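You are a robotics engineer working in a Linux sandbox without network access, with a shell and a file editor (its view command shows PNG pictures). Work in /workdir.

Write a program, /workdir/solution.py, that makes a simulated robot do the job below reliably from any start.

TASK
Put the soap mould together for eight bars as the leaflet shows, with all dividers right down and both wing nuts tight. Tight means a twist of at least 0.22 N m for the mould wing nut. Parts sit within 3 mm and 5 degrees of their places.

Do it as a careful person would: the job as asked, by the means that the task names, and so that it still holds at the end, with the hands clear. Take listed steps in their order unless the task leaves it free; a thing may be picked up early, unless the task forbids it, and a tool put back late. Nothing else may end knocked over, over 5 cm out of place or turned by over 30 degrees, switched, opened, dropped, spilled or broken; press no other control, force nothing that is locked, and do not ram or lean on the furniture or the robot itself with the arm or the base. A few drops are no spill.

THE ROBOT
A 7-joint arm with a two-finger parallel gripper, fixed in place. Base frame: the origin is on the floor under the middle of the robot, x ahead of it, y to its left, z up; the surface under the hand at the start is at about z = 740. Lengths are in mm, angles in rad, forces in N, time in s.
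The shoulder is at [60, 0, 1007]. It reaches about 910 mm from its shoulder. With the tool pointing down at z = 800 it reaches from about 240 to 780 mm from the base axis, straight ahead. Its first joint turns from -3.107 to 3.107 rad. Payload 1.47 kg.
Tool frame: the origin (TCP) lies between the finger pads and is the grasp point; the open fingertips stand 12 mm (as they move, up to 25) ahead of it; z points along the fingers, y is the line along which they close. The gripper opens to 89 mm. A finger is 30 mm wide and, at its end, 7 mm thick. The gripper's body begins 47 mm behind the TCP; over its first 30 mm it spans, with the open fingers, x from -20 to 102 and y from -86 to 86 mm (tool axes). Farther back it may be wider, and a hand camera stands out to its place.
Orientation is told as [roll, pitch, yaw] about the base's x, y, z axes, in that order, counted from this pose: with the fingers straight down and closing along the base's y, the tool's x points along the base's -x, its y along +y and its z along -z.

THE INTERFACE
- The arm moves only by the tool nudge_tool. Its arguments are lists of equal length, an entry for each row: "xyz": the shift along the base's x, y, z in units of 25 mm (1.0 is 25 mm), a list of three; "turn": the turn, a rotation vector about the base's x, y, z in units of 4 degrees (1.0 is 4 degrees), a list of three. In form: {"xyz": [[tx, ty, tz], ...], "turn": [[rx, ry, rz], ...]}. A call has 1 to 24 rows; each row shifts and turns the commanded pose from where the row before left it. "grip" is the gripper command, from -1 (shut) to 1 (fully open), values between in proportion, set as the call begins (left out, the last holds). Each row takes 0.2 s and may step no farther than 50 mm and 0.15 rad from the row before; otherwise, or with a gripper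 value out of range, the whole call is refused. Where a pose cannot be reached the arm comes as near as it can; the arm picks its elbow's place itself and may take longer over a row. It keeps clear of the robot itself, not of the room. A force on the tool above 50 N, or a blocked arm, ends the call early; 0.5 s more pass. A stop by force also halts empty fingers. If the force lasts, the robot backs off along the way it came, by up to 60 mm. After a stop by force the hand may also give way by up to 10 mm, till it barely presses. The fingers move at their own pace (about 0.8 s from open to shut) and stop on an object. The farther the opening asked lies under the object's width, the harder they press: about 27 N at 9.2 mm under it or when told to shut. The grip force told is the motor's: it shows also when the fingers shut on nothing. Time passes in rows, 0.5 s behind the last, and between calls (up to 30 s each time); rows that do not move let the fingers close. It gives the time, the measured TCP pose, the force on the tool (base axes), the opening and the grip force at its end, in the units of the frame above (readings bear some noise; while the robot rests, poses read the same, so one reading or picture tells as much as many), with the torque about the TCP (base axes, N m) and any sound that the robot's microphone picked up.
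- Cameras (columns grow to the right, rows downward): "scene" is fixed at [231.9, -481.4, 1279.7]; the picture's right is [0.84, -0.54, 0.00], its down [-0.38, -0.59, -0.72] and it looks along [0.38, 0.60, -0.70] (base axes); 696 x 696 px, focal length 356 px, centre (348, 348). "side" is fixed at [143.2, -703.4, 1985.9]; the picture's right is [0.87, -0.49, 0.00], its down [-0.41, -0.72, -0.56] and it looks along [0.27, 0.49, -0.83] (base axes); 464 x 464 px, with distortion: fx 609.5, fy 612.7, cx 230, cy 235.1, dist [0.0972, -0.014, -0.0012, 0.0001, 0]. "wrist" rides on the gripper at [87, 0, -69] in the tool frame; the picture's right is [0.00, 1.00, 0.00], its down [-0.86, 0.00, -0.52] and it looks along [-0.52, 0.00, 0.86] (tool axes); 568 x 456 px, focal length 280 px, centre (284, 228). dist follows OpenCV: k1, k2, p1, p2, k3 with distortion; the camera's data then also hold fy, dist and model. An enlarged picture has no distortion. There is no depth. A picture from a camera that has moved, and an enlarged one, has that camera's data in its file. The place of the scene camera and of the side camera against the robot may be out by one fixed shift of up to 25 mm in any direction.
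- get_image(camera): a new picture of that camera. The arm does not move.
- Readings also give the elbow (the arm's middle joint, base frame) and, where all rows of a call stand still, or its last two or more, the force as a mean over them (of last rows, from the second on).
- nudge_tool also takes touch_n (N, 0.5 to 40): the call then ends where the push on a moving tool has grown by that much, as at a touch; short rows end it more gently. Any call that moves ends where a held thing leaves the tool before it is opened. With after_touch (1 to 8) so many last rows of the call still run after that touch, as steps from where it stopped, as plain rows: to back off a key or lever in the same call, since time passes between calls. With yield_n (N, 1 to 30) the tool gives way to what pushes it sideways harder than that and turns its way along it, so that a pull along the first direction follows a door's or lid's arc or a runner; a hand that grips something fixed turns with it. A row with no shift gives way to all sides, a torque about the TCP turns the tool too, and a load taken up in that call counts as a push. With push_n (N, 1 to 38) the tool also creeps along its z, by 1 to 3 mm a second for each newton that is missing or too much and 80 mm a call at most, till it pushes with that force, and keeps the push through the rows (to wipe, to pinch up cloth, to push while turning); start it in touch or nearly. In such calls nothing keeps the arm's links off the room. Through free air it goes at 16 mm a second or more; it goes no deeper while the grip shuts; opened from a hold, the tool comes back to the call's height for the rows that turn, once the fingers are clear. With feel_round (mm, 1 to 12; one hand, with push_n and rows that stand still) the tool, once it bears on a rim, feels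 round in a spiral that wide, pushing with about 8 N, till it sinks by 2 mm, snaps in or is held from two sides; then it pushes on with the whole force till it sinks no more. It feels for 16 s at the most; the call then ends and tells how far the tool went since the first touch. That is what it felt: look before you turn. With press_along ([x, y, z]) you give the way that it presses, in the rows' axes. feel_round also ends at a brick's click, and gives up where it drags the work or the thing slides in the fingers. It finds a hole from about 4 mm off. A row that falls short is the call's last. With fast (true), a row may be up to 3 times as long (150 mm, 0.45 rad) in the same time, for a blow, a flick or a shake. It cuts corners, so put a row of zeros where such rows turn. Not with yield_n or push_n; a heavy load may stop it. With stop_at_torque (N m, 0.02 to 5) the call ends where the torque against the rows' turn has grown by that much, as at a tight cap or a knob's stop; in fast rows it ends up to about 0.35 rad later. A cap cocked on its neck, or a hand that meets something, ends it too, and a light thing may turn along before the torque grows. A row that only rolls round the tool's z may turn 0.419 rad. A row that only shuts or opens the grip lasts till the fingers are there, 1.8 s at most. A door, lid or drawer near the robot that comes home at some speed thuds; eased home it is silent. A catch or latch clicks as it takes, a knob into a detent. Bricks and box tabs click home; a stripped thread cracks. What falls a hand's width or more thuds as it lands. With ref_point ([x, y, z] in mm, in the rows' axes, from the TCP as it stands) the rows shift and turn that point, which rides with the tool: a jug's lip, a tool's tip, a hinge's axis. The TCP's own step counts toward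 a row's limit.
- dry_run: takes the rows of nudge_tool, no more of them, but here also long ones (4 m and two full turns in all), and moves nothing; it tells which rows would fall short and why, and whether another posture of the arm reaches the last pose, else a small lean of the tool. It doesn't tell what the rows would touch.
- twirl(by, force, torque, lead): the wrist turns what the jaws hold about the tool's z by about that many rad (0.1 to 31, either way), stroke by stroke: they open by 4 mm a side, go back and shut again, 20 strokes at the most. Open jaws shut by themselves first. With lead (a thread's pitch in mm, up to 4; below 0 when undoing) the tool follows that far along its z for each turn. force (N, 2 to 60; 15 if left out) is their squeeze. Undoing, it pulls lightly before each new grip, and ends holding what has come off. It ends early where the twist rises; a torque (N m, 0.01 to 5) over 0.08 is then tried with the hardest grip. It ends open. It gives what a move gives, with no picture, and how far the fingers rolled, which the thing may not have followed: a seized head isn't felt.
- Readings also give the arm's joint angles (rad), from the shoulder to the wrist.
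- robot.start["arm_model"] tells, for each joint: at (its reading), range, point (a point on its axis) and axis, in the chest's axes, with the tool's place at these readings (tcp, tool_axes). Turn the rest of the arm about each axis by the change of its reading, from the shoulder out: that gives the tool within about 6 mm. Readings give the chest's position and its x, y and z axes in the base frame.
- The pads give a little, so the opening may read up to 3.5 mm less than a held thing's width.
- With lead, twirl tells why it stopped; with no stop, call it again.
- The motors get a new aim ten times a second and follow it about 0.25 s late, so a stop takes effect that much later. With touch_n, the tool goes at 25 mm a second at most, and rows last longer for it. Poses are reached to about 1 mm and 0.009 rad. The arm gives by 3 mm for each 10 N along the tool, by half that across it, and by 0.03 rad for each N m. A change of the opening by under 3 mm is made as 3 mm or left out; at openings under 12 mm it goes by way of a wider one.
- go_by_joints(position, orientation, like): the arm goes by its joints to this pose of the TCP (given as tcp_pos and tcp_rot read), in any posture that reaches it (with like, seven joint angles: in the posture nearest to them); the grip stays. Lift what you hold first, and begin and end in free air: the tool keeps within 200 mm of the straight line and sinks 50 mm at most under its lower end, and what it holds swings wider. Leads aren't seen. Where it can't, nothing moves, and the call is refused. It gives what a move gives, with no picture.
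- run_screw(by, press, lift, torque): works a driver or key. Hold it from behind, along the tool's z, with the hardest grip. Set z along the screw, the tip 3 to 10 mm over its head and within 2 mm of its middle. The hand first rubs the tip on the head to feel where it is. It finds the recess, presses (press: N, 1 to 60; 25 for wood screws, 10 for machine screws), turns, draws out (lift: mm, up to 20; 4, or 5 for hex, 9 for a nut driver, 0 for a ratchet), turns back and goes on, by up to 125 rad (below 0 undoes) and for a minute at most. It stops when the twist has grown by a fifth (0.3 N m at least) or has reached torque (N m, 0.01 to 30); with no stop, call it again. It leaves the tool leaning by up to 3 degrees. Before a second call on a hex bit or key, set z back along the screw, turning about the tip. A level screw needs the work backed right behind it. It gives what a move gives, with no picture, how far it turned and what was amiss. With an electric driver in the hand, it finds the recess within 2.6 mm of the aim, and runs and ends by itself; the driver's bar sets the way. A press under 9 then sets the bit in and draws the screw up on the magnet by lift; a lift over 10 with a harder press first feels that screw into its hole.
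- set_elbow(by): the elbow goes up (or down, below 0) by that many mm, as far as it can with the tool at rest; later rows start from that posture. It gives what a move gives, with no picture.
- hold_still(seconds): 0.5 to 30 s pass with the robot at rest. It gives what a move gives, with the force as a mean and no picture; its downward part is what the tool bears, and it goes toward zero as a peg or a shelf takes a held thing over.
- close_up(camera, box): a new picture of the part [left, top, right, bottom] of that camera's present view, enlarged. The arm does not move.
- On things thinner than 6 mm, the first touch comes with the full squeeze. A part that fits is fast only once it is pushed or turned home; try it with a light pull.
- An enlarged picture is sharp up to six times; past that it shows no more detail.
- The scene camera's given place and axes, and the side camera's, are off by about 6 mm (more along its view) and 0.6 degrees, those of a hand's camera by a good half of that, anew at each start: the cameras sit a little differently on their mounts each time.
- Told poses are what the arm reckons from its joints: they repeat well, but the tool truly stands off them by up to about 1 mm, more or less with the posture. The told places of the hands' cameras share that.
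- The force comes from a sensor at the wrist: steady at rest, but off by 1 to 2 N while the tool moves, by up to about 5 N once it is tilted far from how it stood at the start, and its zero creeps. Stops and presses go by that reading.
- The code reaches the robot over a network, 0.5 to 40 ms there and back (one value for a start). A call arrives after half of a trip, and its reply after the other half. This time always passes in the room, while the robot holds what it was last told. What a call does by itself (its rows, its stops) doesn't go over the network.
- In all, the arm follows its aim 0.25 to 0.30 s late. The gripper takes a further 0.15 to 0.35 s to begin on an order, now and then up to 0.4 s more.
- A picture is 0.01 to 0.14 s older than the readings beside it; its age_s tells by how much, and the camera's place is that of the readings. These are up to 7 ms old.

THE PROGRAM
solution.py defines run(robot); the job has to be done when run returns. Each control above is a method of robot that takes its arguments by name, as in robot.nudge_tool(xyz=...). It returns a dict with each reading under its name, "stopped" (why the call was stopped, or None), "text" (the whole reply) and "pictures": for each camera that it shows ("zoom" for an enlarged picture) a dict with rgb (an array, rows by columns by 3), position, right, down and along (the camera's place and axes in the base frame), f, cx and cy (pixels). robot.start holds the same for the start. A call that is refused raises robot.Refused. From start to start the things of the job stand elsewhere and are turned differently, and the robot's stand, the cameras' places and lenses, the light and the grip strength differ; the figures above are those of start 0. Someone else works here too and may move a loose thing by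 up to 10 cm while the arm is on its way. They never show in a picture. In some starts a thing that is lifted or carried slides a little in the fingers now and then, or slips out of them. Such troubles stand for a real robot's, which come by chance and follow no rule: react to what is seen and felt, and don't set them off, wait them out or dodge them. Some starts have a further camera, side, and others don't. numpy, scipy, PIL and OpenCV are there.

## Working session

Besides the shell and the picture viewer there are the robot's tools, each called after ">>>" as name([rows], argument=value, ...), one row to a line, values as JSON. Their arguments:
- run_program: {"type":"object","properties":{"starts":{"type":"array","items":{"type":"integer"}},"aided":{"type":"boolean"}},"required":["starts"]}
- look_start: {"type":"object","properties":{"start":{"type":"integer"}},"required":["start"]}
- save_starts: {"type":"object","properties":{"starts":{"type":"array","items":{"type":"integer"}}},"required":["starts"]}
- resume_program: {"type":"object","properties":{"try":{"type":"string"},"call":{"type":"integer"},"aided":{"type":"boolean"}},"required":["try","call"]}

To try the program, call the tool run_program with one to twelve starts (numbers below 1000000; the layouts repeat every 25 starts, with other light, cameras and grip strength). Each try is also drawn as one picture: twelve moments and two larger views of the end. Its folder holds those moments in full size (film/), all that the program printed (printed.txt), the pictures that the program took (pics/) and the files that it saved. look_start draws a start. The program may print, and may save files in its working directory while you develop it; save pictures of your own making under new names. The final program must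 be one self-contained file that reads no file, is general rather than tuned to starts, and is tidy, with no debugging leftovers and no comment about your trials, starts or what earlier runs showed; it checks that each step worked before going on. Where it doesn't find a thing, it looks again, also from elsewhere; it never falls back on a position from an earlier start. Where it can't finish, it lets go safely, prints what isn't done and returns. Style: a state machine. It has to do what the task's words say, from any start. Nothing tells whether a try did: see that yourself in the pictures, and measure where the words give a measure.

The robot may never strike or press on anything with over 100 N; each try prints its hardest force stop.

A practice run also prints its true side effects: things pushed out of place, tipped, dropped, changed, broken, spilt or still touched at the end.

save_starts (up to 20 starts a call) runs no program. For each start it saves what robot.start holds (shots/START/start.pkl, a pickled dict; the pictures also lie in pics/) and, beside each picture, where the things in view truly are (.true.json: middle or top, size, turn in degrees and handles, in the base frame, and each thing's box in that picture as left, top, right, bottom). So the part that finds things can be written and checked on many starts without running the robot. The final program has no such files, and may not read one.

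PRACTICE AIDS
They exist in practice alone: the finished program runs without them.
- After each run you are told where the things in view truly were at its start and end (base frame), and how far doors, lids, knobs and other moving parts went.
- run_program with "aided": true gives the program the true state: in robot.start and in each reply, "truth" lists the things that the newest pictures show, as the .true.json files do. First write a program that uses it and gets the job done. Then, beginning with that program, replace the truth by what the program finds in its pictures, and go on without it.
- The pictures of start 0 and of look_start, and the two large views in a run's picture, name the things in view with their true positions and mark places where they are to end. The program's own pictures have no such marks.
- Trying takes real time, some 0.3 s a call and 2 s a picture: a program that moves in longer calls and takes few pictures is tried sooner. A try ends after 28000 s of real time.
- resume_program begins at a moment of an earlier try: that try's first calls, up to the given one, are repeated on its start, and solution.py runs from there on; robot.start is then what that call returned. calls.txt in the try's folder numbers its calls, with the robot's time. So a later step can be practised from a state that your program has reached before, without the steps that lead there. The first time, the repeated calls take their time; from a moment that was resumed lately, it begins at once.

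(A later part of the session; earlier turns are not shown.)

View /workdir/runs/073_start349/film.png

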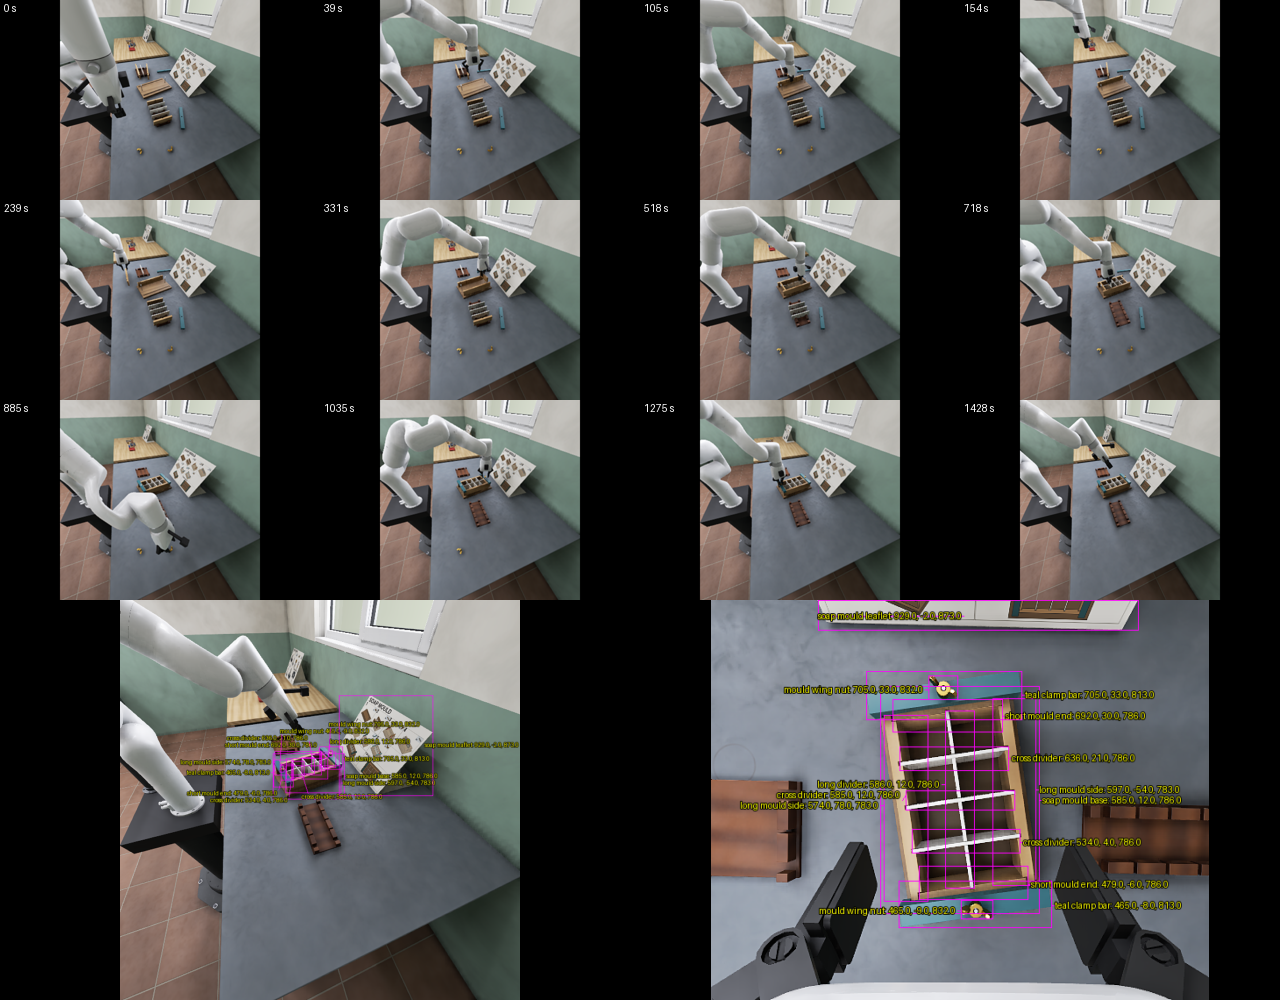

